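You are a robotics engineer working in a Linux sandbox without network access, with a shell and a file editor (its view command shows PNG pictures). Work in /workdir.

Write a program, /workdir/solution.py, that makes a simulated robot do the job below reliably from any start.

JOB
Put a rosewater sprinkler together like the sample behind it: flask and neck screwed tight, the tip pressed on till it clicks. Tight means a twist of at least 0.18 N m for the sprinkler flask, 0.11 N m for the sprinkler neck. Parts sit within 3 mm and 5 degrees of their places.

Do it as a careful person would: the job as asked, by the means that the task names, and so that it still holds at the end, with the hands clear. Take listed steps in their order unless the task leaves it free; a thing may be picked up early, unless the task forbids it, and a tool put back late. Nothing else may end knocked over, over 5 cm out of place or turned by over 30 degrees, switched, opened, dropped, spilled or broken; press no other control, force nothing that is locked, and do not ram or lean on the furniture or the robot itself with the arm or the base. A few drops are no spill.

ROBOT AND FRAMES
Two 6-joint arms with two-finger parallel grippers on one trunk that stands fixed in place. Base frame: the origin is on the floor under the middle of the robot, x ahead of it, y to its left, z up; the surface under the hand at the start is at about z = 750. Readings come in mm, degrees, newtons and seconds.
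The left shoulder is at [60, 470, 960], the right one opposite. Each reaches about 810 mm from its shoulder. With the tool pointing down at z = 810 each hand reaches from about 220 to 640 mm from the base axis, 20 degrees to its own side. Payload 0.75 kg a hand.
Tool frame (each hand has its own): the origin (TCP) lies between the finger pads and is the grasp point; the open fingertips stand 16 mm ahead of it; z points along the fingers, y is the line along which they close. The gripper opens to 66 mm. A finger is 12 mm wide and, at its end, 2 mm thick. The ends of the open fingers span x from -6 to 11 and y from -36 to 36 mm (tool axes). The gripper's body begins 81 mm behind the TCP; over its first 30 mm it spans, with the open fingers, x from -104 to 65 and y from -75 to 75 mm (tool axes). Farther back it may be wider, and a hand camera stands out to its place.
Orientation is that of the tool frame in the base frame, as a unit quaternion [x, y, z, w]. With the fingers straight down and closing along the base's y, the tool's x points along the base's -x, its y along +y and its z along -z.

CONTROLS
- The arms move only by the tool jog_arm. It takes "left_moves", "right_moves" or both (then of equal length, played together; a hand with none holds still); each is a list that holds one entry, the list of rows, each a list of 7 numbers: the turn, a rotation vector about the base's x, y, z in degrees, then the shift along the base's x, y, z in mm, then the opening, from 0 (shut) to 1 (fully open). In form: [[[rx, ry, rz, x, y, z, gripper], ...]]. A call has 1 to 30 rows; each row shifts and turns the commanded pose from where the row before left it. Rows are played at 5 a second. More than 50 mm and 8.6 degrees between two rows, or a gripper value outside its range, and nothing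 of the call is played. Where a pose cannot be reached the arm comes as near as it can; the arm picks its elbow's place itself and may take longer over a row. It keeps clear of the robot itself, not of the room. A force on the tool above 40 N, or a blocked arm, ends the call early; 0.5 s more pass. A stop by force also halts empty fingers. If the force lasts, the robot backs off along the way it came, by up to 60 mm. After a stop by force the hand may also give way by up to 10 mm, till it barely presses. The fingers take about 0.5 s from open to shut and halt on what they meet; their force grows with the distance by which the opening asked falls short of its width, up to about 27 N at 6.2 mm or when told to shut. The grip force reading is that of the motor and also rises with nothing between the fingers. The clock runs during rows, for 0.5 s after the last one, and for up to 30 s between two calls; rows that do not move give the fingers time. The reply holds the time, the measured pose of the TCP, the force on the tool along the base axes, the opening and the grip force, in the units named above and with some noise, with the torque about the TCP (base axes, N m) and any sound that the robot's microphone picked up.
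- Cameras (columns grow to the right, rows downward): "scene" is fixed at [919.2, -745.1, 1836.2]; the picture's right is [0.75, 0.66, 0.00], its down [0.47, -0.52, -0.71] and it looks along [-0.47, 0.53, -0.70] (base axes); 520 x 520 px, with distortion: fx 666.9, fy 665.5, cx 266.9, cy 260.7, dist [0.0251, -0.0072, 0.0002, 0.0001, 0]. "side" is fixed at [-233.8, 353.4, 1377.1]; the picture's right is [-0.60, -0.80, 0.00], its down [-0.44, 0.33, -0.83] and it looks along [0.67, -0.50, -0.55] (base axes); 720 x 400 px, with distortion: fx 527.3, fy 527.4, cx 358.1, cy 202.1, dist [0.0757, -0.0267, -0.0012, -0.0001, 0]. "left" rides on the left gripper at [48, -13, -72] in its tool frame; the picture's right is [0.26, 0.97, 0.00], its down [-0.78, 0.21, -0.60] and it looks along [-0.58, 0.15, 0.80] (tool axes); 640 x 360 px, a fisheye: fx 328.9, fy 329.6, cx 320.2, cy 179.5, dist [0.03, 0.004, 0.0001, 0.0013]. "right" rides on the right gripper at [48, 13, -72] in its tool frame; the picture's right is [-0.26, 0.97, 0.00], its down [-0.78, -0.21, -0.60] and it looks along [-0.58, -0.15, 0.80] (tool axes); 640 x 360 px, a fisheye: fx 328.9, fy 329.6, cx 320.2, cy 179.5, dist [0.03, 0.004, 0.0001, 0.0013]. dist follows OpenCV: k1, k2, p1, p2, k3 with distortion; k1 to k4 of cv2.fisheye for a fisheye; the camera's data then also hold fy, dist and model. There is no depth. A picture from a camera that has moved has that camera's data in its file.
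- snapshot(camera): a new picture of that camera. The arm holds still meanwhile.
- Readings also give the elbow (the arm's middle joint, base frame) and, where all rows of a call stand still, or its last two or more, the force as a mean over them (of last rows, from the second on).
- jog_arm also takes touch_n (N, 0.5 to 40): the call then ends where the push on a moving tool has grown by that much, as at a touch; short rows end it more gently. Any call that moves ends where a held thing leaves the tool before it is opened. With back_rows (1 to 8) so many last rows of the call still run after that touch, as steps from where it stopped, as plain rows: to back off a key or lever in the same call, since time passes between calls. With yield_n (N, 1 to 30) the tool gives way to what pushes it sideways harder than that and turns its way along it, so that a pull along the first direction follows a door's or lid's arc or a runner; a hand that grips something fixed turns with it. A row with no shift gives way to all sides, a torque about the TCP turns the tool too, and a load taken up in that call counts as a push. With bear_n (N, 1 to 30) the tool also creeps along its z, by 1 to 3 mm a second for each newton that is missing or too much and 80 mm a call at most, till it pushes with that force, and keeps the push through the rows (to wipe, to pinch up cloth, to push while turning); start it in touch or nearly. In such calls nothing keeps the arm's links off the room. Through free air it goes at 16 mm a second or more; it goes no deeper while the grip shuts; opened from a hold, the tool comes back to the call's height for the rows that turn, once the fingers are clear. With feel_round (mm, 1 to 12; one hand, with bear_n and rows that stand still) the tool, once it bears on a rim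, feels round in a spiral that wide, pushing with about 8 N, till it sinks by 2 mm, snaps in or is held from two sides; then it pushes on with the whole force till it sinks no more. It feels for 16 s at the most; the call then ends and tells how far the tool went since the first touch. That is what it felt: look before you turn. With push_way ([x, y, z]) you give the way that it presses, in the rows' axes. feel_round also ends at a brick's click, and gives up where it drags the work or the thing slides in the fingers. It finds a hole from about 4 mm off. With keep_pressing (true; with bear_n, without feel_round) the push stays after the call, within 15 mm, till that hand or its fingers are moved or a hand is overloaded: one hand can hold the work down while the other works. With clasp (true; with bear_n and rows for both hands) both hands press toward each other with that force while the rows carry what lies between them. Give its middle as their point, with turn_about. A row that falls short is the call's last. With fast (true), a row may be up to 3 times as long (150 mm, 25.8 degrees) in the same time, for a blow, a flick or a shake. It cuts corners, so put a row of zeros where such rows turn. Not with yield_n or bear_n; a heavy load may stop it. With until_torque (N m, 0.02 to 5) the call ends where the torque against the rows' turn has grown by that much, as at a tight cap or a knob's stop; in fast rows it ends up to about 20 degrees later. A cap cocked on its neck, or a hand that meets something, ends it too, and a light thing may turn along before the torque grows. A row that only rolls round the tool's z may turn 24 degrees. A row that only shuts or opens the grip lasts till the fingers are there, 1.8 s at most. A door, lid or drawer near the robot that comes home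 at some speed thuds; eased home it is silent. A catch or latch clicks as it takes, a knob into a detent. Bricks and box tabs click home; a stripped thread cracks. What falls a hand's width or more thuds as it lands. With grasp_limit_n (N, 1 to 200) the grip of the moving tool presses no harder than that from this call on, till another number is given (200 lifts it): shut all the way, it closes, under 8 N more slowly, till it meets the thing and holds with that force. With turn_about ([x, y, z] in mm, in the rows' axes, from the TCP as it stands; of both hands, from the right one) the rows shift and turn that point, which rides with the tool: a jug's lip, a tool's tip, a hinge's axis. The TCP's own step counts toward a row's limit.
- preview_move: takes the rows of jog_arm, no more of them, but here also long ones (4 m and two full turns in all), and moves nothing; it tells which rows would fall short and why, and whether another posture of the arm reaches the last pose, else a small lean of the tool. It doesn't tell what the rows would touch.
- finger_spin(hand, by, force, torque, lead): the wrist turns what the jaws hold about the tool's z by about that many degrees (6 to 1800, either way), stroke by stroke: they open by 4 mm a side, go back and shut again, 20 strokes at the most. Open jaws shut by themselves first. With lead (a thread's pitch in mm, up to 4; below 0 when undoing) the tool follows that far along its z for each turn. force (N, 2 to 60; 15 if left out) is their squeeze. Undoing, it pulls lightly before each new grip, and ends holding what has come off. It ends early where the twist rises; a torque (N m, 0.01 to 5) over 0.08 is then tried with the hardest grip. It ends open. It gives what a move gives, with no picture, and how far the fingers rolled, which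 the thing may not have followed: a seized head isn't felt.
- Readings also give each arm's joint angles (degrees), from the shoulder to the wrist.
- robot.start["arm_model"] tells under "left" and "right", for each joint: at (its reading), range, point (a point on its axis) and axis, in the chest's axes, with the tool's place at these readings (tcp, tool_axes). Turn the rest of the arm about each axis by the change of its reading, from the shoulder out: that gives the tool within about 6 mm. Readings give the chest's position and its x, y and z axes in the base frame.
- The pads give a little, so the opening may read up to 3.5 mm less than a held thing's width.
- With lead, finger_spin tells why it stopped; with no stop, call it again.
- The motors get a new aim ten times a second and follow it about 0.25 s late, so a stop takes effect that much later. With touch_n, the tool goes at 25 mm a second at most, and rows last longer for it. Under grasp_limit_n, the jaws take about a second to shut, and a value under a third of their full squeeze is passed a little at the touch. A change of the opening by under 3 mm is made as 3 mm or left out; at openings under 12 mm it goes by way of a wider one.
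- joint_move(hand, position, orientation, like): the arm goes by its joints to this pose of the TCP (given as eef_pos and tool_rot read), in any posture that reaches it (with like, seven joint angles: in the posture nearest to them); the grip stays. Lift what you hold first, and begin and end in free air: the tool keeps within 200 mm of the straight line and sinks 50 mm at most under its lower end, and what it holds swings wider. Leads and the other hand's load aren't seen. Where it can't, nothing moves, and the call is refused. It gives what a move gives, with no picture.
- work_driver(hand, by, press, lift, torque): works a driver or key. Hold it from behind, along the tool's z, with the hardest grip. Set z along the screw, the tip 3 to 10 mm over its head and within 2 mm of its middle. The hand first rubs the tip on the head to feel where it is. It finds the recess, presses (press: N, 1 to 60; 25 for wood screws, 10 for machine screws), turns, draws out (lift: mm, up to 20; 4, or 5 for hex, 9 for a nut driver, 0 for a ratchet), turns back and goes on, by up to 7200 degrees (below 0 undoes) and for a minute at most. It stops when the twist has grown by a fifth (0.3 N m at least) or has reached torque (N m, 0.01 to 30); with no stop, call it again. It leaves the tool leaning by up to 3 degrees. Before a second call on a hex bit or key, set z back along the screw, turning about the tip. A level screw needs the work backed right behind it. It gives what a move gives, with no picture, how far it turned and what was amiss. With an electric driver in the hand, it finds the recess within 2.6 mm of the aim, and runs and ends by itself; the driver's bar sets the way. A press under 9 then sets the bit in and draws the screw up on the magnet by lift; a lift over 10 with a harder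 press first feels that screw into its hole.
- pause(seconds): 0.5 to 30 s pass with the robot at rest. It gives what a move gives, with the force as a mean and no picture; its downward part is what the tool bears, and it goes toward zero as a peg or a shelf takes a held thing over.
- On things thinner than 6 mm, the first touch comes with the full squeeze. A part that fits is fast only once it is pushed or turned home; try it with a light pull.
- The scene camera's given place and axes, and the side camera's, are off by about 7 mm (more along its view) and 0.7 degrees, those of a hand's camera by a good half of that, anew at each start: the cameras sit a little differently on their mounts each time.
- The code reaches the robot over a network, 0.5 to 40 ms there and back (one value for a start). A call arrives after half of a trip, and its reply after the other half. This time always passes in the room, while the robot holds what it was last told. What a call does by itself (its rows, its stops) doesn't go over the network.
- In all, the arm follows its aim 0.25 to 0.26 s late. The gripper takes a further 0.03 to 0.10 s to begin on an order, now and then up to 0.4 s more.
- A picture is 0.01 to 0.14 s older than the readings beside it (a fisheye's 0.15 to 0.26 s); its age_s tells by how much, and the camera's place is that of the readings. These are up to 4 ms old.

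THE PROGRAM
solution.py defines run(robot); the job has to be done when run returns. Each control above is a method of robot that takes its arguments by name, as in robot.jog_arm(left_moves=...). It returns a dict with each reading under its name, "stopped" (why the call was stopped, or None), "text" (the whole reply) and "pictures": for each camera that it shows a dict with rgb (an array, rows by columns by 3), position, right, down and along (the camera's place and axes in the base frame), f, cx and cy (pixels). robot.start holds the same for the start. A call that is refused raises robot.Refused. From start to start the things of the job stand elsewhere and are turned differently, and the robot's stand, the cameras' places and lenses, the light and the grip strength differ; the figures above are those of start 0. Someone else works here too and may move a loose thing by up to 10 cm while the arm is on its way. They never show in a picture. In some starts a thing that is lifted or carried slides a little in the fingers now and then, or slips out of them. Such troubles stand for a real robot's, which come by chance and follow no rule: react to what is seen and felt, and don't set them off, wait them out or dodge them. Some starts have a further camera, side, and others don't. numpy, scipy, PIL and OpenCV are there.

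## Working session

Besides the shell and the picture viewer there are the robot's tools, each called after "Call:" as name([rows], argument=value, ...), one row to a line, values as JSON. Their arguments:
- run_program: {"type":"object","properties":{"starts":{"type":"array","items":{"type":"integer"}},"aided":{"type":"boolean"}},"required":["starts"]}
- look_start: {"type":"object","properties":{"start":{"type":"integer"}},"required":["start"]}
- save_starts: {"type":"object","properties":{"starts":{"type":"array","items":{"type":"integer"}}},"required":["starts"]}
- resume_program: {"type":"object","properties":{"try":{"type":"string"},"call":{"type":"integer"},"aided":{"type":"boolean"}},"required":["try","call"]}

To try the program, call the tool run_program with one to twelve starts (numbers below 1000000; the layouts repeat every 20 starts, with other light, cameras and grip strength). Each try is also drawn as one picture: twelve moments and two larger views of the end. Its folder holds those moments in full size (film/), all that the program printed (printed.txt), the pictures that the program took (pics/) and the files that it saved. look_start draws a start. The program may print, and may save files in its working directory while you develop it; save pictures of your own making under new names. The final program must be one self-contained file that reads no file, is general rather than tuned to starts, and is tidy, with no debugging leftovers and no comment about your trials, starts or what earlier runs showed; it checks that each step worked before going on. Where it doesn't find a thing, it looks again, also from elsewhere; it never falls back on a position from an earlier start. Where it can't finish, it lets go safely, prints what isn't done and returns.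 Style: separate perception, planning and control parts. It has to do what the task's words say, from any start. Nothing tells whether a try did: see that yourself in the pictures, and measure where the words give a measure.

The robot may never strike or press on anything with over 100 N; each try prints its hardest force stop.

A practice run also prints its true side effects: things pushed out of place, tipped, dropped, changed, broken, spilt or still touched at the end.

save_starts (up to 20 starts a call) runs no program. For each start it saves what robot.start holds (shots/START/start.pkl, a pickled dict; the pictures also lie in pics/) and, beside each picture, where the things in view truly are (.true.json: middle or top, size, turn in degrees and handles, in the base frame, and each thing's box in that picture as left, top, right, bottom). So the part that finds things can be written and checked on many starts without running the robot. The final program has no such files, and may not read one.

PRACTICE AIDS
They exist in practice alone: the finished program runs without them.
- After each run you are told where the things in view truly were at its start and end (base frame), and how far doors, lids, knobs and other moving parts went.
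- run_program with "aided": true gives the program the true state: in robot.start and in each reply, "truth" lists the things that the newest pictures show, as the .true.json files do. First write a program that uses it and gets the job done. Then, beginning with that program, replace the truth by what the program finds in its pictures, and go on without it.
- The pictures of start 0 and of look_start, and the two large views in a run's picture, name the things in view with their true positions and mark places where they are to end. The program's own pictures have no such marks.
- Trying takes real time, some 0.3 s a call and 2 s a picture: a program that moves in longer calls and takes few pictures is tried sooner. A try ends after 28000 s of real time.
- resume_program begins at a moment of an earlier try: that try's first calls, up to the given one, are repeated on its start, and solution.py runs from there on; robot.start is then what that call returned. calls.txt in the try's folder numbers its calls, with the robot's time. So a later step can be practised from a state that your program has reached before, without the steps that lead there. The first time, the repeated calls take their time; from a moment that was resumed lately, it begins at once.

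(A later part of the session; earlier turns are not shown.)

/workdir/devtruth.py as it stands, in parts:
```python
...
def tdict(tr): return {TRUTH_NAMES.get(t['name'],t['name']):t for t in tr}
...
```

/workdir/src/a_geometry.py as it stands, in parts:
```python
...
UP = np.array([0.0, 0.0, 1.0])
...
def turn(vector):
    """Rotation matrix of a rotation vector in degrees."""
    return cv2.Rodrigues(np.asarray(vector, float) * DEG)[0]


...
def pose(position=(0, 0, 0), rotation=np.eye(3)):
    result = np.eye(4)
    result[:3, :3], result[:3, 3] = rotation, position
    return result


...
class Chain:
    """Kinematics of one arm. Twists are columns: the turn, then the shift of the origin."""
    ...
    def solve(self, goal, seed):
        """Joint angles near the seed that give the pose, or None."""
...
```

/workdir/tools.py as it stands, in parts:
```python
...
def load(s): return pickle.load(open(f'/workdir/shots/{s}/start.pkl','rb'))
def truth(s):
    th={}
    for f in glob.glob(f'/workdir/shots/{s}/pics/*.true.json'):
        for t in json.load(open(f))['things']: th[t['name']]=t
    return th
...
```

```bash
cd /workdir; cat src/b_belief.py
```

```text
# ======================================================================== perception: pictures

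class Picture:
    """A picture with its colours sorted into materials, and with the robot's own parts masked."""

    def __init__(self, camera, data, joints, gaps):
        self.camera, self.joints, self.gaps = camera, joints, gaps
        self.lens = Lens(data)
        self.given = given_pose(data)
        rgb = data["rgb"].astype(np.float32)
        lab = cv2.cvtColor(cv2.GaussianBlur(rgb / 255, (0, 0), 0.7), cv2.COLOR_RGB2Lab)
        self.colour = lab * np.float32([0.6, 1, 1])
        self.materials = self._materials(rgb)
        self.masked = self._robot_mask(rgb)

    @staticmethod
    def _materials(rgb):
        smooth = np.log(cv2.GaussianBlur(rgb, (0, 0), 0.8) + 12)
        red, yellow = smooth[..., 0] - smooth[..., 1], smooth[..., 1] - smooth[..., 2]
        light = rgb.mean(2)
        grey = (light > 60) & (rgb.max(2) < 245) & (np.abs(red - 0.03) < 0.1) & (np.abs(yellow - 0.1) < 0.11)
        if grey.sum() < 100:
            grey = np.ones_like(grey)
        red, yellow, level = red - np.median(red[grey]), yellow - np.median(yellow[grey]), np.median(light[grey])
        glare = ramp(smooth[..., :2].mean(2), np.log(min(1.45 * level, 225) + 12), np.log(min(1.8 * level, 250) + 13))
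        lit = ramp(light, 25, 45)
        felt = ramp(-red, 0.12, 0.3)
        wood = ramp(red, 0.04, 0.13) * ramp(yellow, 0.03, 0.1) * lit
        brass = np.maximum(ramp(yellow, 0.06, 0.18) * ramp(red, -0.35, -0.15) * ramp(red, 0.22, 0.12) * lit, glare)
        copper = np.maximum(ramp(red, 0.12, 0.3), 0.7 * glare)
        rubber = ramp(light, 0.7 * level, 0.4 * level) * (1 - felt)
        return np.dstack([felt, wood, brass, copper, rubber]).astype(np.float32)

    @staticmethod
    def _robot_mask(rgb):
        smooth = cv2.GaussianBlur(rgb, (0, 0), 1.5)
        light = smooth.mean(2)
        dark = (light < 0.42 * np.percentile(light, 75)) & (smooth[..., 1] - smooth[..., 0] < 9)
        dark = cv2.morphologyEx(dark.astype(np.uint8), cv2.MORPH_OPEN, np.ones((5, 5)))
        _, labels, stats, _ = cv2.connectedComponentsWithStats(dark)
        large = stats[:, cv2.CC_STAT_AREA] > 1500
        large[0] = False
        return cv2.dilate(large[labels].astype(np.uint8), np.ones((9, 9))) > 0

    @staticmethod
    def sample(image, pixels):
        pixels = pixels.astype(np.float32)
        return cv2.remap(image, pixels[..., 0], pixels[..., 1], cv2.INTER_LINEAR, borderMode=cv2.BORDER_REPLICATE)

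    def match(self, outline, spread):
        """For each outline point: how far along its normal the fitting edge lies, and how clear that edge is."""
        reach = np.ceil(3 * spread.max() + 2.5)
        steps = np.arange(-reach, reach + 0.1, 0.5)
        normals = outline["normal"]
        pixels = outline["pixel"][:, None] + steps[:, None] * normals[:, None]
        sideways = np.c_[normals[:, 1], -normals[:, 0]][:, None]
        colour = sum(self.sample(self.colour, pixels + k * sideways) for k in (-1, 0, 1)) / 3
        rows = np.arange(len(normals))
        material = np.dstack([self.sample(self.materials[..., k], pixels) for k in range(5)])[rows, :, outline["material"]]
        slope = np.linalg.norm(colour[:, 2:] - colour[:, :-2], axis=2)[:, 2:-2]
        middle, steps = slope[:, 1:-1], steps[4:-4]
        crease = (outline["kind"] == CREASE)[:, None]
        gate = np.where(crease, 0.5 * (0.05 + material[:, :-8]), 0.05 + material[:, :-8] * (1 - 0.7 * material[:, 8:]))
        quality = ((middle >= slope[:, :-2]) & (middle > slope[:, 2:])) * middle / (middle + 5) * gate
        score = quality * np.exp(-steps ** 2 / (2 * spread[:, None] ** 2)) * (np.abs(steps) < 3 * spread[:, None])
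        best = score.argmax(1)
        before, peak, after = (slope[rows, best + k] for k in range(3))
        fraction = 0.25 * (before - after) / np.minimum(before - 2 * peak + after, -1e-6)
        found = score[rows, best] > 0
        return (steps[best] + fraction) * found, quality[rows, best] * found


def given_pose(data):
    axes = Rotation.from_matrix(np.c_[data["right"], data["down"], data["along"]]).as_matrix()
    return pose(data["position"], axes)


def read_pose(reading, hand):
    return pose(reading[hand + "_eef_pos"], Rotation.from_quat(reading[hand + "_tool_rot"]).as_matrix())


# ======================================================================== perception: where things are

class Body:
    """A thing with its nominal place in the frame of its parent: the room (None), a hand or another body."""

    def __init__(self, shape, parent, place):
        self.shape, self.parent, self.place = shape, parent, place


class Belief:
    """One Gaussian over the arms' joint errors, the cameras' mounts and the poses of all bodies.

    Each has a block of six numbers. Pictures update them all at once, by fitting outlines to edges.
    """
    JOINT_ERROR = np.array([1.5, 1.5, 1.5, 2.5, 2.5, 3.0])
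    JOINT_DRIFT = np.array([0.06, 0.08, 0.08, 0.15, 0.15, 0.15])
    DRIFT_LENGTH = 15.0
    HAND_MOUNT = np.array([0.45, 0.45, 0.45, 2.5, 2.5, 5.0])
    FIXED_MOUNT = np.array([0.6, 0.6, 0.6, 6.0, 6.0, 12.0])
    EDGE_NOISE = 1.5
    SPREADS = (9.0, 6.0, 4.0, 2.8, 2.0, 1.4, 1.1)

    def __init__(self, start):
        self.mean, self.covariance = np.zeros(0), np.zeros((0, 0))
        self.blocks, self.priors, self.bodies = {}, {}, {}
        self.chains = {hand: Chain(start, hand) for hand in HANDS}
        self.mounts = {hand: inverse(read_pose(start, hand)) @ given_pose(start["pictures"][hand]) for hand in HANDS}
        self.joints = {hand: self.chains[hand].zero for hand in HANDS}
        self.cameras = tuple(start["pictures"])
        for hand in HANDS:
            self._restart(("error", hand), self.JOINT_ERROR)
            self._restart(("drift", hand), self.JOINT_DRIFT)
        for camera in self.cameras:
            self._restart(("mount", camera), self.HAND_MOUNT if camera in HANDS else self.FIXED_MOUNT)

    # ---------------------------------------------------------------- bookkeeping

    def _restart(self, key, sigma):
        if key not in self.blocks:
            self.blocks[key] = slice(len(self.mean), len(self.mean) + 6)
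            self.mean, self.covariance = np.pad(self.mean, (0, 6)), np.pad(self.covariance, (0, 6))
        block = self.blocks[key]
        self.priors[key] = np.square(sigma)
        self.mean[block] = self.covariance[block] = self.covariance[:, block] = 0
        self.covariance[block, block] = np.diag(self.priors[key])

    def put(self, name, shape, parent, place, sigma):
        """Starts a body anew at a place in its parent's frame; sigma is for its turn, then its shift."""
        self.bodies[name] = Body(shape, parent, place)
        self._restart(name, sigma)

    def loosen(self, key, sigma):
        block = self.blocks[key]
        self.covariance[block, block] += np.diag(np.square(sigma))

    def forget_certainty(self):
        """Keeps the estimates but returns to the first uncertainty, so that pictures can be used once more."""
        self.covariance = np.diag(np.concatenate([self.priors[key] for key in self.blocks]))

    def hand_over(self, name, parent, sigma):
        """Ties a body, where it stands, to another parent, and adds to its uncertainty."""
        body, block = self.bodies[name], self.blocks[name]
        frame, twists = self.frame(name)
        parent_frame, parent_twists = self.frame(parent)
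        change = np.eye(len(self.mean))
        change[block] = np.linalg.solve(self._own_twists(frame, frame), twists - parent_twists)
        self.covariance = change @ self.covariance @ change.T
        body.parent, body.place = parent, inverse(parent_frame) @ frame
        self.mean[block] = 0
        self.loosen(name, sigma)

    def follow(self, joints):
        """Takes the arms' new readings; what was learnt for one posture only fades as they leave it."""
        for hand in HANDS:
            keep = self._kept_drift(hand, joints[hand])
            block = self.blocks["drift", hand]
            self.mean[block] *= keep
            self.covariance[block] *= keep
            self.covariance[:, block] *= keep
            self.loosen(("drift", hand), self.JOINT_DRIFT * np.sqrt(1 - keep ** 2))
            self.joints[hand] = joints[hand]

    def _kept_drift(self, hand, joints):
        way = np.linalg.norm((joints - self.joints[hand]) * [1, 1, 1, 1, 1, 0.1])
        return np.exp(-way / self.DRIFT_LENGTH)

    def joint_error(self, hand, joints):
        """True less read joint angles, near these readings."""
        drift = self.mean[self.blocks["drift", hand]] * self._kept_drift(hand, joints)
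        return self.mean[self.blocks["error", hand]] + drift

    # ---------------------------------------------------------------- frames

    @staticmethod
    def _own_twists(frame, nominal):
        axes = frame[:3, :3] * DEG
        return np.block([[axes, np.zeros((3, 3))], [np.cross(frame[:3, 3], axes.T).T, nominal[:3, :3]]])

    def _displaced(self, key, nominal, twists):
        block = self.blocks[key]
        frame = nominal @ pose(self.mean[block][3:], turn(self.mean[block][:3]))
        twists = twists.copy()
        twists[:, block] += self._own_twists(frame, nominal)
        return frame, twists

    def frame(self, name):
        """The pose of a body or a tool, and how each number of the estimate moves it."""
        twists = np.zeros((6, len(self.mean)))
        if name is None:
            return np.eye(4), twists
        if name in HANDS:
            joints = self.joints[name]
            tool, by_joint = self.chains[name].forward_twists(joints + self.joint_error(name, joints))
            twists[:, self.blocks["error", name]] = twists[:, self.blocks["drift", name]] = by_joint
            return tool, twists
        body = self.bodies[name]
        parent, twists = self.frame(body.parent)
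        return self._displaced(name, parent @ body.place, twists)

    def camera_frame(self, picture):
        if picture.camera not in HANDS:
            return self._displaced(("mount", picture.camera), picture.given, self.frame(None)[1])
        tool, twists = self.frame(picture.camera)
        return self._displaced(("mount", picture.camera), tool @ self.mounts[picture.camera], twists)

    def pose(self, name):
        return self.frame(name)[0]

    def position(self, name):
        return self.pose(name)[:3, 3]

    def relative(self, name, other):
        return inverse(self.pose(other)) @ self.pose(name)

    def doubt(self, name, other, point):
        """Covariance of the gap between two frames at a point of the room."""
        twists = self.frame(name)[1] - self.frame(other)[1]
        rates = twists[3:] + np.cross(twists[:3].T, point).T
        return rates @ self.covariance @ rates.T

    # ---------------------------------------------------------------- fitting

    def outline(self, picture, names, spacing=3.5):
        """The visible edge points of these bodies, with the rate at which the estimate moves each across its edge."""
        camera, camera_twists = self.camera_frame(picture)
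        lens, eye = picture.lens, camera[:3, 3]
        frames = {name: self.frame(name) for name in self.bodies}
        seen = [(name, self.bodies[name].shape, *frames[name]) for name in names]
        fingers = None
        if picture.camera in HANDS:
            fingers, (tool, tool_twists) = Fingers(picture.gaps[picture.camera]), self.frame(picture.camera)
            if fingers.gap > Fingers.SMALLEST_GAP:
                seen.append(("fingers", fingers, tool, tool_twists))
        pieces = []
        for name, shape, frame, twists in seen:
            step = spacing * np.linalg.norm(eye - frame[:3, 3]) / lens.focal[0]
            points, tangents, normals, kind, material, weight = shape.edges(inward(frame, eye), step)
            points = outward(frame, points)
            local = inward(camera, points)
            pixels = lens.project(local)
            keep = (local[:, 2] > 5) & lens.covers(pixels)
            if name != "fingers":
                keep[keep] = ~picture.masked[pixels[keep, 1].astype(int), pixels[keep, 0].astype(int)]
                if fingers:
                    keep &= ~fingers.hides(inward(tool, eye), inward(tool, points))
            for other, body in self.bodies.items():
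                keep[keep] = ~self._hidden(body.shape, frames[other][0], eye, points[keep], -0.25 if other == name else 1.0)
            rates = np.stack([(lens.project(local[keep] + 1e-2 * axis) - pixels[keep]) / 1e-2 for axis in camera[:3, :3]], -1)
            along = unit(np.einsum("nij,nj->ni", rates, tangents[keep] @ frame[:3, :3].T))
            across = np.c_[-along[:, 1], along[:, 0]]
            gradient = np.einsum("ni,nij->nj", across, rates)
            side = np.where((gradient * (normals[keep] @ frame[:3, :3].T)).sum(1, keepdims=True) < 0, -1.0, 1.0)
            gradient *= side
            pieces.append(dict(name=np.full(keep.sum(), name), pixel=pixels[keep], normal=across * side, kind=kind[keep],
                               material=material[keep], weight=weight[keep],
                               rate=np.c_[np.cross(points[keep], gradient), gradient] @ (twists - camera_twists)))
        return {key: np.concatenate([piece[key] for piece in pieces]) for key in pieces[0]} if pieces else None

    @staticmethod
    def _hidden(shape, frame, eye, points, grow):
        middle = outward(frame, [0, 0, shape.height / 2]) - eye
        size = np.hypot(shape.radius, shape.height / 2) + 2
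        near = np.linalg.norm(np.cross(unit(points - eye), middle), axis=1) < size
        if near.any():
            near[near] = shape.hides(inward(frame, eye), inward(frame, points[near]), grow)
        return near

    def observe(self, picture, names, pins=()):
        """Fits these bodies to the picture. Returns, for each, how well it fits (0 to 1) and its count of edge points.

        Pins (body, point on it, pixel) tell roughly where a body shows; they only start the fit.
        """
        prior, information = self.mean.copy(), np.linalg.inv(self.covariance)
        for _ in range(3 if pins else 0):
            rates, misses = self._pinned(picture, pins)
            self.mean += np.linalg.solve(information + rates.T @ rates / 4, rates.T @ misses / 4 + information @ (prior - self.mean))
        for widest in self.SPREADS:
            outline = self.outline(picture, names)
            if outline is None or len(outline["name"]) < 3:
                self.mean = prior
                return {name: (0.0, 0) for name in names}
            rates = outline["rate"]
            spread = np.clip(2 * np.sqrt(((rates @ self.covariance) * rates).sum(1)), self.SPREADS[-1], widest)
            misses, quality = picture.match(outline, spread)
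            step = np.zeros_like(prior)
            for _ in range(5):
                left = misses - rates @ step
                weight = quality * outline["weight"] / (1 + (left / (0.6 * spread)) ** 2) / self.EDGE_NOISE ** 2
                total = information + rates.T @ (rates * weight[:, None])
                step = np.linalg.solve(total, rates.T @ (weight * misses) + information @ (prior - self.mean))
            self.mean += step
        self.covariance = np.linalg.inv((total + total.T) / 2)
        agreement = quality * (np.abs(misses - rates @ step) < 1.2)
        limb = outline["kind"] == LIMB
        return {name: (float(agreement[mine].mean()) if mine.any() else 0.0, int(mine.sum()))
                for name in (*names, "fingers") for mine in [limb & (outline["name"] == name)]}

    def _pinned(self, picture, pins):
        camera, camera_twists = self.camera_frame(picture)
        rates, misses = [], []
        for name, point, pixel in pins:
            frame, twists = self.frame(name)
            point = outward(frame, point)
            local = inward(camera, point)
            shown = picture.lens.project(local)
            gradient = (picture.lens.project(local + 1e-2 * camera[:3, :3]) - shown).T / 1e-2
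            rates.append(np.c_[np.cross(point, gradient), gradient] @ (twists - camera_twists))
            misses.append(pixel - shown)
        return np.vstack(rates), np.concatenate(misses)
```

```bash
cd /workdir; cat devtruth.py dev2.py e8.py
```

```text
TRUTH_NAMES={'sprinkler foot':'foot','sprinkler flask':'flask','copper bead':'bead','green petal collar':'collar','sprinkler neck':'neck','pierced sprinkler tip':'tip','long peg board':'long board','small peg board':'small board','sample sprinkler':'sample','sample sign':'sign','water jug':'jug'}
def tdict(tr): return {TRUTH_NAMES.get(t['name'],t['name']):t for t in tr}
def seed_truth(B,T,sig=3.):
    for b in BOARDS:
        pegs=SHAPES[b].pegs; a,c=list(pegs)[0],list(pegs)[-1]; d=np.array(T[c]['centre'][:2])-T[a]['centre'][:2]
        B.put(b,SHAPES[b],None,pose([*T[b]['centre'][:2],TABLE_Z],turn(UP*np.degrees(np.arctan2(d[1],d[0])))),[.02,.02,2,sig,sig,.1])
        for n,(u,z) in pegs.items(): B.put(n,SHAPES[n],b,pose([u,0,z]),[.3,.3,.01,.5,.5,.2])
    B.put('foot',SHAPES['foot'],None,pose([*T['foot']['centre'][:2],TABLE_Z]),[.02,.02,.01,sig,sig,.1])
def coarse_pin(B,pic,names,rng=70):
    o=B.outline(pic,names,6); 
    if o is None: return []
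    k=(o['name']!='fingers')&(o['kind']==LIMB)
    if k.sum()<25: return []
    G=np.pad(cv2.GaussianBlur(pic.materials[...,:4],(0,0),1.5),((rng+5,rng+5),(rng+5,rng+5),(0,0)),'edge'); sc=0
    for uv,n,m in zip(o['pixel'][k],o['normal'][k],o['material'][k]):
        for sg in(1,-1):
            a=np.round(uv-sg*3*n).astype(int)+5; sc=sc+sg*G[a[1]:a[1]+2*rng+1:2,a[0]:a[0]+2*rng+1:2,m]
    i=np.unravel_index(sc.argmax(),sc.shape); sh=np.array(i[::-1])*2.-rng
    if sc.max()/k.sum()<.25: return []
    return [(names[0],np.zeros(3),pic.lens.project(inward(B.camera_frame(pic)[0],B.position(names[0])))+sh)]
def overlay(B,pic,rgb,sc=1,names=None):
    im=cv2.resize(rgb,None,fx=sc,fy=sc,interpolation=cv2.INTER_CUBIC); o=B.outline(pic,names or list(B.bodies))
    for uv in o['pixel']: cv2.circle(im,tuple(np.round(((uv+.5)*sc-.5)*8).astype(int)),5,(255,0,255),-1,cv2.LINE_AA,3)
    return im
np.set_printoptions(precision=2,suppress=True,linewidth=200)

import pickle
def tool_axes(heading,tilt=0.,roll=0.):
    return turn(UP*heading)@turn([0,-tilt,0])@np.diag([-1.,1,-1])@turn(UP*roll)
class Rig:
    def __init__(s,robot):
        s.robot=robot; s.last=robot.start; s.log=[('start',{},robot.start)]; s.B=Belief(robot.start); s.T={}
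        s.cmd={h:read_pose(s.last,h) for h in HANDS}; s.g={h:min(1.,s.last[h+'_finger_gap']/66) for h in HANDS}; s.dir={h:np.zeros(6) for h in HANDS}; s.q={}; s.take(s.last); s.n=0
    def take(s,r):
        if 'truth' in r: s.T.update(tdict(r['truth']))
        if 'left_eef_pos' not in r: return
        s.last=r
        for h in HANDS:
            ch=s.B.chains[h]; q=ch.solve(read_pose(r,h),np.array(r[h+'_joint angles'])[ch.MOVING]); s.q[h]=q
        s.B.follow(s.q)
    def call(s,name,**k):
        r=getattr(s.robot,name)(**k); s.log.append((name,k,{a:b for a,b in r.items() if a!='pictures'})); s.take(r); return r
    def rows(s,h,goal,step=40,astep=8):
        c=s.cmd[h]; d=goal[:3,3]-c[:3,3]; w=turn_vector(goal[:3,:3]@c[:3,:3].T); n=int(max(1,np.ceil(np.linalg.norm(d)/step),np.ceil(np.linalg.norm(w)/astep))); s.cmd[h]=goal
        return [[*map(float,w/n),*map(float,d/n),float(s.g[h])] for _ in range(n)]
    def play(s,h,rows,tail=0,**k):
        rows=rows+[[0,0,0,0,0,0,float(s.g[h])]]*tail
        while rows:
            r=s.call('jog_arm',**{h+'_moves':[rows[:30]]},**k); rows=rows[30:]
            if r['stopped']: break
        return r
    def qfor(s,h,T):
        ch=s.B.chains[h]; q=ch.solve(T,s.q[h]); return None if q is None else q-s.B.joint_error(h,q-s.B.joint_error(h,s.q[h]))
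    v=0
    FR=np.array([.17,.9,.25,.16,.16,.15])
    def go(s,h,T,step=40,tail=1,n=1,free=True,extra=0,astep=8,**k):
        ch=s.B.chains[h]; q=s.qfor(h,T); assert q is not None,('unreachable',h,T)
        q0=s.q[h]; e=q-q0; c0=s.cmd[h]; u=ch.solve(c0,q0)-q0-s.dir[h]; un=np.where(np.abs(e)>[.03,.08,.08,.08,.08,.1],s.FR*np.sign(e),np.clip(u,-s.FR,s.FR))
        un=np.where(np.abs(extra)>.05,s.FR*np.sign(extra),un); c=q+un+s.dir[h]+extra; G=ch.forward(c); step=min(step,np.linalg.norm(G[:3,3]-c0[:3,3])/n+1e-3)
        r=s.play(h,s.rows(h,G,step,astep),tail,**k); d=s.q[h]-q0; u=c-s.q[h]-s.dir[h]
        if r['stopped']: s.rebase(h,c0,r)
        elif free:
            g=.8 if np.abs(e[:5]).max()>4 else .5; s.dir[h]=s.dir[h]+np.where(np.abs(d)>.15,g*(u-s.FR*np.sign(d)),u-np.clip(u,-s.FR-.1,s.FR+.1))
        return r
    def rebase(s,h,c0,r):
        M=read_pose(r,h); G=s.cmd[h]
        if 'now the measured one' in r['text']: s.cmd[h]=M
        else:
            d=G[:3,3]-c0[:3,3]; f=(M[:3,3]-c0[:3,3])@d/(d@d+1e-9); s.cmd[h]=pose(c0[:3,3]+f*d,turn(np.clip(f,0,1)*turn_vector(G[:3,:3]@c0[:3,:3].T))@c0[:3,:3])
    def sync(s,h):
        T=pose([250,300 if h=='left' else -300,1080],tool_axes(-30 if h=='left' else 30)); s.call('joint_move',hand=h,position=list(map(float,T[:3,3])),orientation=list(map(float,Rotation.from_matrix(T[:3,:3]).as_quat()))); s.cmd[h]=T; print('sync',s.lag(h),s.extra())
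    def press(s,h,F,T=None,**k):
        A,tw=s.B.chains[h].forward_twists(s.q[h]); v=(tw[3:]+np.cross(tw[:3].T,A[:3,3]).T)/DEG/1000
        return s.go(h,s.B.pose(h) if T is None else T,n=3,tail=1,free=False,extra=v.T@(-F*UP)/[1.5,3.5,3.5,.5,1.2,.3],**k)
    def lag(s,h): return s.B.chains[h].solve(s.cmd[h],s.q[h])-s.q[h]
    def err(s,h,T): A=s.B.pose(h); return np.r_[A[:3,3]-T[:3,3],turn_vector(A[:3,:3]@T[:3,:3].T)]
    def settle(s,h,T,n=3,tag=''):
        for i in range(n):
            s.go(h,T,n=3,tail=0); e=s.err(h,T); s.v and print("   ",tag,i,e[:3])
            if np.linalg.norm(e[:2])<.5 and abs(e[2])<1.5 and np.abs(e[3:]).max()<.6: break
    def grip(s,h,g,tail=2,**k): s.g[h]=g; return s.play(h,[],tail,**k)
    def show(s,h,tag=''):
        L=s.last; A=s.B.pose(h); print(tag,h,'#%d'%(len(s.log)-1),'pos',A[:3,3],'roll %.1f'%s.q[h][5],'F',L[h+'_force'],'T',L[h+'_torque'],'gap',L[h+'_finger_gap'],L[h+'_finger_force'],'stop',L['stopped'])
    def extra(s): return ' | '.join(l for l in s.last['text'].split('\n') if not l.startswith(('left_','right_','clock','chest','left joints','right joints','stops so')))
    def look(s,h,coarse=False,names=None,tag=''):
        B=s.B; r=s.call('snapshot',camera=h); d=r['pictures'][h]
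        if h in HANDS: s.q[h]=B.chains[h].solve(given_pose(d)@inverse(B.mounts[h]),s.q[h]); B.follow(s.q)
        pic=Picture(h,d,dict(s.q),{g:s.last[g+'_finger_gap'] for g in HANDS}); pins=[]
        if coarse:
            for b in BOARDS: pins+=coarse_pin(B,pic,[b,*SHAPES[b].pegs])
        fit=B.observe(pic,list(B.bodies) if names is None else names,pins); s.n+=1
        if tag: print('  look',s.n,h,tag,' '.join('%s:%.2f'%(k[:4],v[0]) for k,v in fit.items() if v[1]>5))
        cv2.imwrite('o%02d.png'%s.n,overlay(B,pic,d['rgb'])[...,::-1]); return pic
    def tr(s,*names):
        s.call('snapshot',camera='scene'); print('  truth',' '.join('%s %s yaw %d tilt %d z%s;'%(n,s.T[n]['centre'][:2],s.T[n]['yaw'],s.T[n]['tilt'],s.T[n]['foot_top_z']) for n in names))
    def dump(s): pickle.dump(s.log,open('log.pkl','wb'))
    def heading(s,h,p): d=p[:2]-s.B.chains[h].shoulder[:2]; return np.degrees(np.arctan2(d[1],d[0]))
    def view(s,h,p,dist,dyaw=0,tilt=0):
        R=tool_axes(s.heading(h,p),tilt,dyaw); v=R@[-np.sin(24*DEG),0,np.cos(24*DEG)]; return pose(p-v*dist-R@s.B.mounts[h][:3,3],R)
    def park(s,h): s.go(h,pose([250,300 if h=='left' else -300,1080],tool_axes(-30 if h=='left' else 30)))
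    def survey(s):
        B=s.B; seed_truth(B,s.T); pics=[]
        for h in HANDS: s.sync(h)
        for h,b in zip(HANDS,BOARDS):
            p=(2*B.position(b)+B.position('foot'))/3
            for i,(dist,dy,tl) in enumerate([(330,0,0),(300,35,15),(280,-35,0),(250,0,25)]):
                s.go(h,s.view(h,p,dist,dy,tl),tail=2); pics.append(s.look(h,i<2))
            s.park(h)
        B.forget_certainty()
        for pic in pics: B.follow(pic.joints); B.observe(pic,list(B.bodies))
        B.follow(s.q)
        for h in HANDS: print(h,B.mean[B.blocks['error',h]],B.mean[B.blocks['mount',h]])
    GZ=dict(bead=12,collar=11,flask=42,neck=86,tip=19,foot=34)
    def pick(s,h,n,tilt=0,roll=0,gz=None,gx=0,heading=None):
        B=s.B; sh=SHAPES[n]; gz=gz or s.GZ[n]; R=tool_axes(s.heading(h,B.position(n)) if heading is None else heading,tilt,roll)
        def G(up): return pose(B.position(n)+UP*(gz+up)-R[:,0]*gx,R)
        clear=sh.height-gz+25
        s.g[h]=min(1,(2*sh.radius+24)/66); A=B.pose(h); s.go(h,pose([*G(0)[:2,3],max(930,G(clear+30)[2,3])],R)); s.go(h,G(clear+25),tail=2); s.look(h); s.go(h,G(clear),tail=2); s.look(h)
        s.go(h,G(6),step=15,tail=2); s.look(h); s.settle(h,G(0),3,'grasp'); s.grip(h,0,4); s.show(h,'gripped')
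        B.hand_over(n,h,[1.5,1.5,.01,1,1,.7]); s.look(h); print('  in hand',B.relative(n,h)[:3,3],B.relative(n,h)[:3,2])
        A=B.pose(h); s.go(h,shifted(A,UP*25),step=8); s.show(h,'lifted'); B.loosen(n,[2,2,.01,.7,.7,.7]); s.go(h,shifted(A,UP*110),tail=2); s.look(h); print('  in hand',B.relative(n,h)[:3,3],B.relative(n,h)[:3,2])
    def over(s,h,n,base,z,R):
        B=s.B; rel=B.relative(n,h); ax=R@rel[:3,2]; R=turn(unit(np.cross(ax,UP))*angle_between(ax,UP))@R
        return pose(B.position(base)+UP*z-R@rel[:3,3],R)
    def off(s,n,base): return s.B.position(n)-s.B.position(base)
    def keep(s): B=s.B; pickle.dump((B.mean,B.covariance,B.blocks,B.priors,{n:(b.parent,b.place) for n,b in B.bodies.items()},B.mounts,{h:vars(c) for h,c in B.chains.items()},s.g,s.cmd,s.dir),open('state.pkl','wb')); s.dump()
def restore(robot,run):
    s=Rig.__new__(Rig); B=s.B=Belief.__new__(Belief); B.mean,B.covariance,B.blocks,B.priors,bod,B.mounts,chs,s.g,s.cmd,s.dir=pickle.load(open('/workdir/runs/%s/state.pkl'%run,'rb'))
    B.bodies={n:Body(SHAPES[n],*v) for n,v in bod.items()}; B.chains={}
    for h in HANDS: B.chains[h]=Chain.__new__(Chain); vars(B.chains[h]).update(chs[h])
    s.robot=robot; s.last=robot.start; s.log=[('start',{},robot.start)]; s.T={}; s.q={}; s.n=0;
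    if 'left_eef_pos' not in robot.start: s.last=robot.pause(seconds=.5)
    B.joints={h:np.array(s.last[h+'_joint angles'])[Chain.MOVING] for h in HANDS}; s.take(s.last); return s
def roll(s,h,deg,n=None,dz=0,**k):
    n=n or int(np.ceil(abs(deg)/20)); z=s.cmd[h][:3,2]; s.cmd[h]=s.cmd[h]@pose([0,0,dz],turn(UP*deg))
    r=s.play(h,[[*map(float,z*deg/n),*map(float,z*dz/n),float(s.g[h])]]*n,0,**k)
    if r['stopped']: s.cmd[h]=read_pose(r,h)
    return r
def brief(s,h,tag,*names):
    L=s.last; x=s.extra(); s.call('snapshot',camera='scene'); A=s.B.pose(h)
    print(tag,'#%d'%(len(s.log)-1),A[:3,3],'roll %.1f'%s.q[h][5],'F',L[h+'_force'],'Tz',L[h+'_torque'][2],L[h+'_finger_gap'],' '.join('%s y%d t%d z%d'%(n,s.T[n]['yaw'],s.T[n]['tilt'],s.T[n]['foot_top_z'][0]) for n in names),x[:150])

def regrip(s,h,n,gz,to,lift=30,g=1,N=()):
    B=s.B; s.press(h,0); s.grip(h,g,3); B.loosen('foot',[0,0,0,1.5,1.5,0]); A=B.pose(h); s.go(h,pose(B.position(n)+(gz+lift)*UP,A[:3,:3]),step=12); roll(s,h,s.q[h][5]-to)
    R=tool_axes(s.heading(h,B.position('foot')),0,-to); s.go(h,pose(B.position(n)+(gz+lift-8)*UP,R),n=3,tail=1); s.look(h); s.go(h,pose(B.position(n)+(gz+4)*UP,R),n=4); s.look(h)
    s.settle(h,pose(B.position(n)+gz*UP,R),5); s.grip(h,0,4); brief(s,h,'shut %s'%B.relative(n,h)[:3,3],*N)
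def lower(s,h,n,base,R,z0,z1,N=(),dz=3):
    for z in np.arange(z0-dz,z1-.1,-dz):
        s.go(h,s.over(h,n,base,z,R),n=3,tail=0); print('   ',z,s.off(n,base),s.last[h+'_force'])
def run(robot):
    s=restore(robot,'017_start0'); B=s.B; h='left'; N=('flask','foot')
    try:
        B.put('foot',SHAPES['foot'],None,pose([*B.position(h)[:2],750]),[.02,.02,.01,2,2,.1]); s.dir[h]=np.array([0,-1.4,-.5,0,0,0]); regrip(s,h,'flask',42,0,N=N)
        B.hand_over('foot',h,[.5,.5,.01,.5,.5,.5]); s.go(h,shifted(B.pose(h),25*UP),step=8); s.look(h); brief(s,h,'lifted',*N)
        site=np.array([335,10,750.]); R=tool_axes(s.heading(h,site)); B.put('site',SHAPES['tip'],None,pose(site-100*UP),[.01]*6)
        s.go(h,s.over(h,'foot','site',120,R),step=15); s.look(h); s.go(h,s.over(h,'foot','site',105,R),n=4); s.go(h,s.over(h,'foot','site',97,R),n=6,free=False); brief(s,h,'down',*N); B.hand_over('foot',None,[.01,.01,.01,1,1,.01]); B.put('foot',SHAPES['foot'],None,pose([*B.position('foot')[:2],750]),[.02,.02,.01,2,2,.1]); del B.bodies['site']; B.priors.pop('site')
        s.press(h,0); s.grip(h,1,3); s.go(h,shifted(B.pose(h),40*UP),step=12); s.look(h); s.go(h,shifted(B.pose(h),60*UP)); brief(s,h,'left',*N)
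        s.pick(h,'collar'); R=tool_axes(s.heading(h,B.position('foot')))
        s.go(h,shifted(B.pose(h),60*UP)); s.go(h,s.over(h,'collar','flask',130,R),tail=2); s.look(h); s.go(h,s.over(h,'collar','flask',104,R),tail=2); s.look(h,tag='c'); s.settle(h,s.over(h,'collar','flask',97,R),4); lower(s,h,'collar','flask',R,97,76)
        s.grip(h,.9,3); B.put('collar',SHAPES['collar'],'flask',pose([0,0,72.5]),[.3,.3,.01,.5,.5,.2]); s.go(h,shifted(B.pose(h),40*UP),step=12); s.look(h,tag='c'); s.park(h); brief(s,h,'collar','collar',*N)
        h='right'; s.pick(h,'neck',gz=94); R=tool_axes(s.heading(h,B.position('foot')))
        s.go(h,shifted(B.pose(h),60*UP)); s.go(h,s.over(h,'neck','flask',130,R),tail=2); s.look(h); s.go(h,s.over(h,'neck','flask',104,R),tail=2); s.look(h,tag='n'); s.settle(h,s.over(h,'neck','flask',97,R),4);  s.look(h,tag='n'); brief(s,h,'neck','neck',*N); print(s.T['neck']['centre'],s.T['flask']['centre'],s.off('neck','flask'),B.relative('neck',h)[:3,2:].T)
    finally: s.keep()
```

View /workdir/start0/pics/000_scene.png

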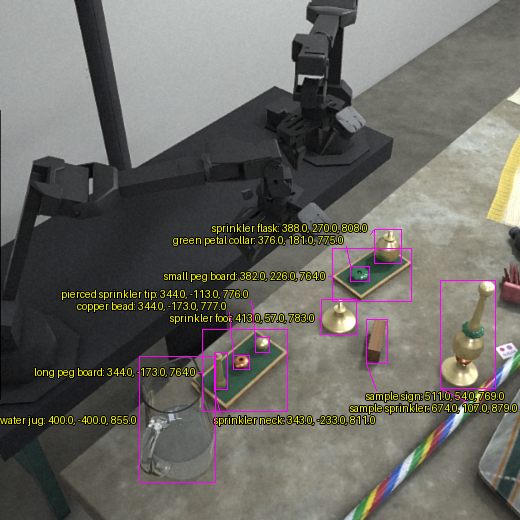

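```bash
cd /workdir; cat tools.py ov.py lg.py; cat runs/018_start0/printed.txt | tail -40; ls runs/018_start0 | head -50; cat shots/0/pics/*scene*.true.json | head -c 4000
```

```text
import pickle, json, glob, numpy as np, cv2
def load(s): return pickle.load(open(f'/workdir/shots/{s}/start.pkl','rb'))
def truth(s):
    th={}
    for f in glob.glob(f'/workdir/shots/{s}/pics/*.true.json'):
        for t in json.load(open(f))['things']: th[t['name']]=t
    return th
def boxes(s,cam):
    return {t['name']:t.get('box') for t in json.load(open(f'/workdir/shots/{s}/pics/000_{cam}.true.json'))['things']}
def save(name,rgb): cv2.imwrite('/workdir/v/'+name+'.png',cv2.cvtColor(np.ascontiguousarray(rgb),cv2.COLOR_RGB2BGR))
def grid(ims,n):
    h=max(i.shape[0] for i in ims); w=max(i.shape[1] for i in ims)
    rows=(len(ims)+n-1)//n
    out=np.zeros((rows*h,n*w,3),np.uint8)
    for k,i in enumerate(ims):
        if i.ndim==2: i=np.dstack([i]*3)
        out[k//n*h:k//n*h+i.shape[0],k%n*w:k%n*w+i.shape[1]]=i
    return out
def plot(series,w=900,h=150):
    im=np.full((h,w,3),255,np.uint8); lo=min(np.min(s) for s in series); hi=max(np.max(s) for s in series)+1e-9
    for s,col in zip(series,[(255,0,0),(0,0,255),(0,150,0),(0,0,0),(200,120,0),(150,0,150)]):
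        P=np.c_[np.linspace(40,w-1,len(s)),(hi-np.array(s))/(hi-lo)*(h-10)+5].astype(np.int32); cv2.polylines(im,[P],False,col,1,cv2.LINE_AA)
    cv2.putText(im,'%.2f'%hi,(0,12),0,.4,(0,0,0)); cv2.putText(im,'%.2f'%lo,(0,h-3),0,.4,(0,0,0)); im[-1]=0
    return im
import sys; from tools import *
run=sys.argv[1]; ims=[cv2.imread('runs/%s/o%02d.png'%(run,int(i)))[...,::-1] for i in sys.argv[2:]]; save('a',grid(ims,2 if len(ims)<5 else 3))
import pickle,sys,numpy as np
np.set_printoptions(precision=1,suppress=True,linewidth=200)
L=pickle.load(open('/workdir/runs/%s/log.pkl'%sys.argv[1],'rb')); a,b=int(sys.argv[2]),int(sys.argv[3])
for i,(n,k,r) in list(enumerate(L))[a:b]:
    if n=='snapshot': print(i,'snap',k['camera'],[(t['name'][-5:],t['centre'][:2],t['yaw'],t['tilt']) for t in r.get('truth',[]) if 'foot' in t['name']]); continue
    for h in('left','right'):
        if h+'_moves' in k or k.get('hand')==h:
            m=np.array(k[h+'_moves'][0]) if h+'_moves' in k else np.zeros((1,7)); print(i,h[0],len(m),m[:,:6].sum(0),'g%.2f'%m[-1,6],{a:b for a,b in k.items() if 'moves' not in a},'->',r[h+'_eef_pos'],r[h+'_joint angles'][6],r[h+'_force'],r[h+'_finger_gap'],(r['stopped'] or '')[:70])
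shut [-0.45 -0.68 43.07] #15 [399.11  68.52 849.39] roll 3.2 F [7.3, -7.2, -0.1] Tz -0.03 56.5 flask y-33 t0 z806 foot y10 t0 z750 
lifted #18 [396.92  70.83 859.24] roll 3.2 F [1.1, -1.6, -13.5] Tz -0.05 56.5 flask y-33 t1 z816 foot y10 t1 z760 
down #23 [336.4    9.03 849.51] roll 3.1 F [3.0, -3.1, 1.1] Tz -0.06 56.3 flask y-42 t0 z806 foot y1 t0 z750 
left #29 [341.47   1.87 961.33] roll 2.8 F [-0.5, 0.5, -3.8] Tz 0.04 66.1 flask y-42 t0 z806 foot y1 t0 z750 
gripped left #40 pos [373.27 182.2  780.36] roll 2.9 F [-3.3, 3.3, 1.3] T [0.01, -0.07, -0.03] gap 37.7 27.1 stop None
  in hand [ 0.01  0.17 10.26] [ 0.01  0.01 -1.  ]
lifted left #42 pos [373.63 180.62 804.49] roll 2.4 F [0.3, 0.4, -6.3] T [-0.08, -0.21, -0.03] gap 37.7 27.1 stop None
  in hand [0.16 0.17 9.96] [ 0.01  0.   -1.  ]
  look 12 left c coll:0.19 flas:0.31 long:0.60 foot:0.57 fing:0.56
    94.0 [ 0.01 -0.5  93.95] [7.3, -11.8, 0.1]
    91.0 [-0.36  0.1  90.28] [5.5, -8.6, -1.1]
    88.0 [-0.22  0.79 88.49] [5.2, -8.9, -0.4]
    85.0 [-0.41  0.03 83.7 ] [1.1, -2.4, 2.1]
    82.0 [ 0.08  0.91 81.23] [-5.9, 9.2, -1.6]
    79.0 [ 0.84  0.28 79.24] [0.8, -1.4, 0.5]
    76.0 [-0.15 -0.13 75.15] [-0.4, 2.4, 0.3]
  look 13 left c coll:0.29 flas:0.34 long:0.60 tip:0.51 foot:0.54 fing:0.58
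collar #65 [ 245.4   301.79 1075.75] roll 14.7 F [3.4, -3.5, 2.5] Tz -0.04 59.7 collar y66 t0 z878 flask y-42 t0 z806 foot y1 t0 z750 
gripped right #74 pos [ 338.36 -234.42  855.5 ] roll 3.7 F [-0.1, -1.1, 5.0] T [-0.11, 0.11, -0.04] gap 14.5 27.6 stop None
  in hand [-0.71  1.83 93.3 ] [ 0.   -0.02 -1.  ]
lifted right #76 pos [ 338.64 -234.37  881.18] roll 3.7 F [1.7, 0.8, -5.4] T [0.12, -0.19, 0.03] gap 14.5 26.5 stop None
  in hand [-1.76  2.25 93.31] [ 0.02 -0.03 -1.  ]
Traceback (most recent call last):
  File "solution.py", line 790, in run
    s.go(h,shifted(B.pose(h),60*UP)); s.go(h,s.over(h,'neck','flask',130,R),tail=2); s.look(h); s.go(h,s.over(h,'neck','flask',104,R),tail=2); s.look(h,tag='n'); s.settle(h,s.over(h,'neck','flask',97,R),4);  s.look(h,tag='n'); brief(s,h,'neck','neck',*N); print(s.T['neck']['centre'],s.T['flask']['centre'],s.off('neck','flask'),B.relative('neck',h)[:3,2:].T)
                                      ~~~~^^^^^^^^^^^^^^^^^^^^^^^^^^^^^^^^^^^^^^^^^
  File "solution.py", line 685, in go
    ch=s.B.chains[h]; q=s.qfor(h,T); assert q is not None,('unreachable',h,T)
                                            ^^^^^^^^^^^^^
AssertionError: ('unreachable', 'right', array([[  -0.5 ,   -0.87,    0.01,  336.96],
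       [  -0.87,    0.5 ,   -0.03,    8.47],
       [   0.02,   -0.03,   -1.  , 1029.62],
       [   0.  ,    0.  ,    0.  ,    1.  ]]))
calls.txt
film
film.png
log.pkl
o01.png
o02.png
o03.png
o04.png
o05.png
o06.png
o07.png
o08.png
o09.png
o10.png
o11.png
o12.png
o13.png
o14.png
o15.png
o16.png
o17.png
o18.png
pics
printed.txt
solution.py
state.pkl
{"time_s": 0.0, "things": [{"name": "sprinkler foot", "centre": [413.0, 57.0, 783.0], "size": [74.0, 74.0, 67.0], "yaw": 80.0, "tilt": 0, "foot_top_z": [750.0, 817.0], "box": [321, 299, 356, 334]}, {"name": "copper bead", "centre": [344.0, -173.0, 777.0], "size": [31.0, 31.0, 14.0], "yaw": 89.0, "tilt": 0, "foot_top_z": [770.0, 784.0], "box": [233, 355, 249, 369]}, {"name": "green petal collar", "centre": [376.0, 181.0, 775.0], "size": [40.0, 40.0, 11.0], "yaw": 82.0, "tilt": 0, "foot_top_z": [770.0, 781.0], "box": [350, 266, 369, 281]}, {"name": "sprinkler flask", "centre": [388.0, 270.0, 808.0], "size": [58.0, 58.0, 92.0], "yaw": 82.0, "tilt": 0, "foot_top_z": [762.0, 854.0], "box": [374, 229, 401, 263]}, {"name": "sprinkler neck", "centre": [343.0, -233.0, 811.0], "size": [24.0, 24.0, 99.0], "yaw": 89.0, "tilt": 0, "foot_top_z": [762.0, 861.0], "box": [214, 352, 227, 389]}, {"name": "pierced sprinkler tip", "centre": [344.0, -113.0, 776.0], "size": [28.0, 28.0, 28.0], "yaw": 89.0, "tilt": 0, "foot_top_z": [762.0, 790.0], "box": [255, 337, 269, 352]}, {"name": "long peg board", "centre": [344.0, -173.0, 764.0], "size": [180.0, 90.0, 29.0], "yaw": -91.0, "tilt": 0, "foot_top_z": [750.0, 779.0], "box": [202, 329, 287, 411]}, {"name": "sample sign", "centre": [511.0, 54.0, 769.0], "size": [84.0, 26.0, 38.0], "yaw": -65.0, "tilt": 0, "foot_top_z": [750.0, 788.0], "box": [366, 319, 387, 363]}, {"name": "water jug", "centre": [400.0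, -400.0, 855.0], "size": [175.0, 119.0, 210.0], "yaw": -70.0, "tilt": 0, "foot_top_z": [750.0, 960.0], "handles": [[428.0, -475.0, 884.0]], "box": [139, 356, 215, 482]}, {"name": "small peg board", "centre": [382.0, 226.0, 764.0], "size": [170.0, 90.0, 29.0], "yaw": -98.0, "tilt": 0, "foot_top_z": [750.0, 779.0], "box": [332, 248, 411, 301]}, {"name": "sample sprinkler", "centre": [674.0, 107.0, 879.0], "size": [74.0, 74.0, 258.0], "yaw": 65.0, "tilt": 0, "foot_top_z": [750.0, 1008.0], "box": [440, 280, 495, 388]}]}
```

```bash
cd /workdir; export OMP_NUM_THREADS=1; cat > t3.py <<'E'
exec(open('src/a_geometry.py').read()); exec(open('devtruth.py').read())
from tools import *
def tool_axes(heading,tilt=0.,roll=0.): return turn(UP*heading)@turn([0,-tilt,0])@np.diag([-1.,1,-1])@turn(UP*roll)
S=load(0); ch=Chain(S,'right'); print(ch.limits, ch.points, ch.zero)
for z in (780,850,900,930,960,985,1000,1015,1030,1060):
    out=[]
    for tl in (0,10,20,30,45,60):
        best=None; q=ch.zero
        for d in range(400,850,5):
            p=np.r_[ch.shoulder[:2]+d*np.array([.5,.866]),z]; r=ch.solve(pose(p,tool_axes(60,tl)),q)
            if r is None: break
            q=r
            if (r>ch.limits[:,0]).all() and (r<ch.limits[:,1]).all(): best=(d,r.copy())
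        out.append('%d:%d(e%d,w%d)'%(tl,best[0],best[1][2],best[1][4]))
    print(z,out)
for s in range(20):
    T=tdict(list(truth(s).values())); f=lambda n:'%4d,%4d'%tuple(T[n]['centre'][:2]) if n in T else '   ?,   ?'
    p=np.array(T['foot']['centre'][:2])
    print('%2d'%s,' '.join('%s %s'%(n[:4],f(n)) for n in('foot','collar','flask','tip','neck','sign','sample','jug')),'dL %d dR %d'%(np.linalg.norm(p-[60,470]),np.linalg.norm(p-[60,-470])))
E
python3 t3.py
```

```text
[[-175.  175.]
 [-104.   70.]
 [   2.  178.]
 [-175.  175.]
 [-105.  126.]
 [-175.  175.]] [[  60.09 -469.98  911.9 ]
 [  60.09 -469.98  960.  ]
 [ 164.03 -330.23 1211.4 ]
 [ 282.87 -170.39 1228.6 ]
 [ 342.34  -90.36 1237.2 ]
 [ 341.24  -91.66 1132.5 ]] [53.34 23.48 61.59  0.07 95.85 53.01]
780 ['0:600(e26,w84)', '10:635(e26,w74)', '20:665(e31,w60)', '30:695(e32,w48)', '45:730(e37,w28)', '60:745(e46,w4)']
850 ['0:595(e24,w91)', '10:630(e24,w81)', '20:665(e24,w70)', '30:700(e21,w60)', '45:740(e27,w39)', '60:765(e35,w16)']
900 ['0:585(e24,w96)', '10:620(e25,w85)', '20:660(e15,w79)', '30:695(e11,w70)', '45:740(e19,w48)', '60:775(e21,w28)']
930 ['0:580(e19,w102)', '10:615(e20,w91)', '20:650(e22,w79)', '30:685(e23,w67)', '45:735(e19,w51)', '60:770(e25,w29)']
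960 ['0:570(e20,w104)', '10:605(e21,w93)', '20:640(e24,w81)', '30:680(e15,w74)', '45:730(e14,w56)', '60:770(e15,w37)']
985 ['0:560(e21,w106)', '10:595(e22,w95)', '20:635(e15,w88)', '30:670(e21,w74)', '45:720(e23,w54)', '60:765(e16,w39)']
1000 ['0:555(e18,w109)', '10:590(e20,w98)', '20:625(e24,w85)', '30:665(e20,w76)', '45:715(e24,w55)', '60:760(e21,w38)']Traceback (most recent call last):
  File "/workdir/t3.py", line 14, in <module>
    out.append('%d:%d(e%d,w%d)'%(tl,best[0],best[1][2],best[1][4]))
                                    ~~~~^^^
TypeError: 'NoneType' object is not subscriptable
```

```bash
cd /workdir; export OMP_NUM_THREADS=1; sed -i 's/for z in (780,850,900,930,960,985,1000,1015,1030,1060)/for z in ()/' t3.py; python3 t3.py | tail -20
```

```text
 0 foot  413,  57 coll  376, 181 flas  388, 270 tip  344,-113 neck  343,-233 sign  511,  54 samp  674, 107 jug  400,-400 dL 543 dR 634
 1 foot  459,   1 coll  389, 184 flas  420, 269 tip  335,-121 neck  389,-228 sign  582,  54 samp  629, 205 jug  400,-400 dL 615 dR 617
 2 foot  459,  79 coll  406, 200 flas  427, 287 tip  341, -64 neck  395,-172 sign  534, 130 samp  592, 290 jug  400,-350 dL 558 dR 678
 3 foot  429, -29 coll  332,  81 flas  343, 171 tip  368,-132 neck  380,-251 sign  556,  58 samp  654,  84 jug  400,-450 dL 620 dR 575
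 4 foot  462, -33 coll  382, 145 flas  432, 221 tip  328,-159 neck  372,-270 sign  527, 163 samp  670,  55 jug  400,-450 dL 643 dR 593
 5 foot  413,  -7 coll  454, 113 flas  458, 203 tip  442,-114 neck  462,-232 sign  548, 106 samp  652,  87 jug  400,-450 dL 593 dR 582
 6 foot  417, 101 coll  332, 236 flas  385, 309 tip  428, -10 neck  437,-129 sign  551, 272 samp  683, 199 jug  400,-300 dL 513 dR 673
 7 foot  410,  49 coll  324, 192 flas  312, 281 tip  344, -48 neck  350,-168 sign  547,  79 samp  518, 255 jug  350,-400 dL 547 dR 625
 8 foot  569,   9 coll  447, 102 flas  440, 192 tip  480,-131 neck  555,-225 sign  676,  41 samp  736, 165 jug  500,-450 dL 686 dR 698
 9 foot  402, 141 coll  391, 270 flas  389, 360 tip  410,  -1 neck  391,-120 sign  526, 193 samp  573, 327 jug  350,-300 dL 474 dR 700
10 foot  452,   0 coll  387, 123 flas  362, 209 tip  383,-156 neck  413,-272 sign  608, -13 samp  539, 208 jug  400,-450 dL 612 dR 612
11 foot  465, 100 coll  411, 231 flas  397, 320 tip  436, -14 neck  408,-131 sign  526, 301 samp  735, 232 jug  450,-300 dL 548 dR 699
12 foot  447, 109 coll  331, 132 flas  326, 222 tip  386, -18 neck  411,-135 sign  472, 297 samp  636, 330 jug  400,-300 dL 529 dR 696
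13 foot  365, 139 coll  371, 277 flas  339, 361 tip  407, -24 neck  388,-143 sign  487, 206 samp  592, 309 jug  350,-300 dL 450 dR 681
14 foot  513, -65 coll  430,  56 flas  458, 142 tip  420,-178 neck  434,-297 sign  599,  83 samp  680,  20 jug  450,-500 dL 701 dR 607
15 foot  445, 125 coll  371, 241 flas  355, 330 tip  381,  21 neck  420, -92 sign  533, 271 samp  630, 226 jug  400,-300 dL 516 dR 708
16 foot  458,  61 coll  448, 202 flas  431, 291 tip  397, -24 neck  393,-144 sign  549,  85 samp  619, 196 jug  400,-350 dL 570 dR 663
17 foot  497,  49 coll  369, 140 flas  365, 230 tip  483,-104 neck  433,-214 sign  691,  58 samp  591, 266 jug  450,-400 dL 606 dR 678
18 foot  428, -50 coll  417,  71 flas  419, 161 tip  362,-168 neck  401,-281 sign  550,  56 samp  651, 107 jug  400,-450 dL 637 dR 558
19 foot  457,  54 coll  440, 173 flas  426, 262 tip  361, -64 neck  334,-181 sign  549, 170 samp  604, 304 jug  400,-350 dL 575 dR 657
```

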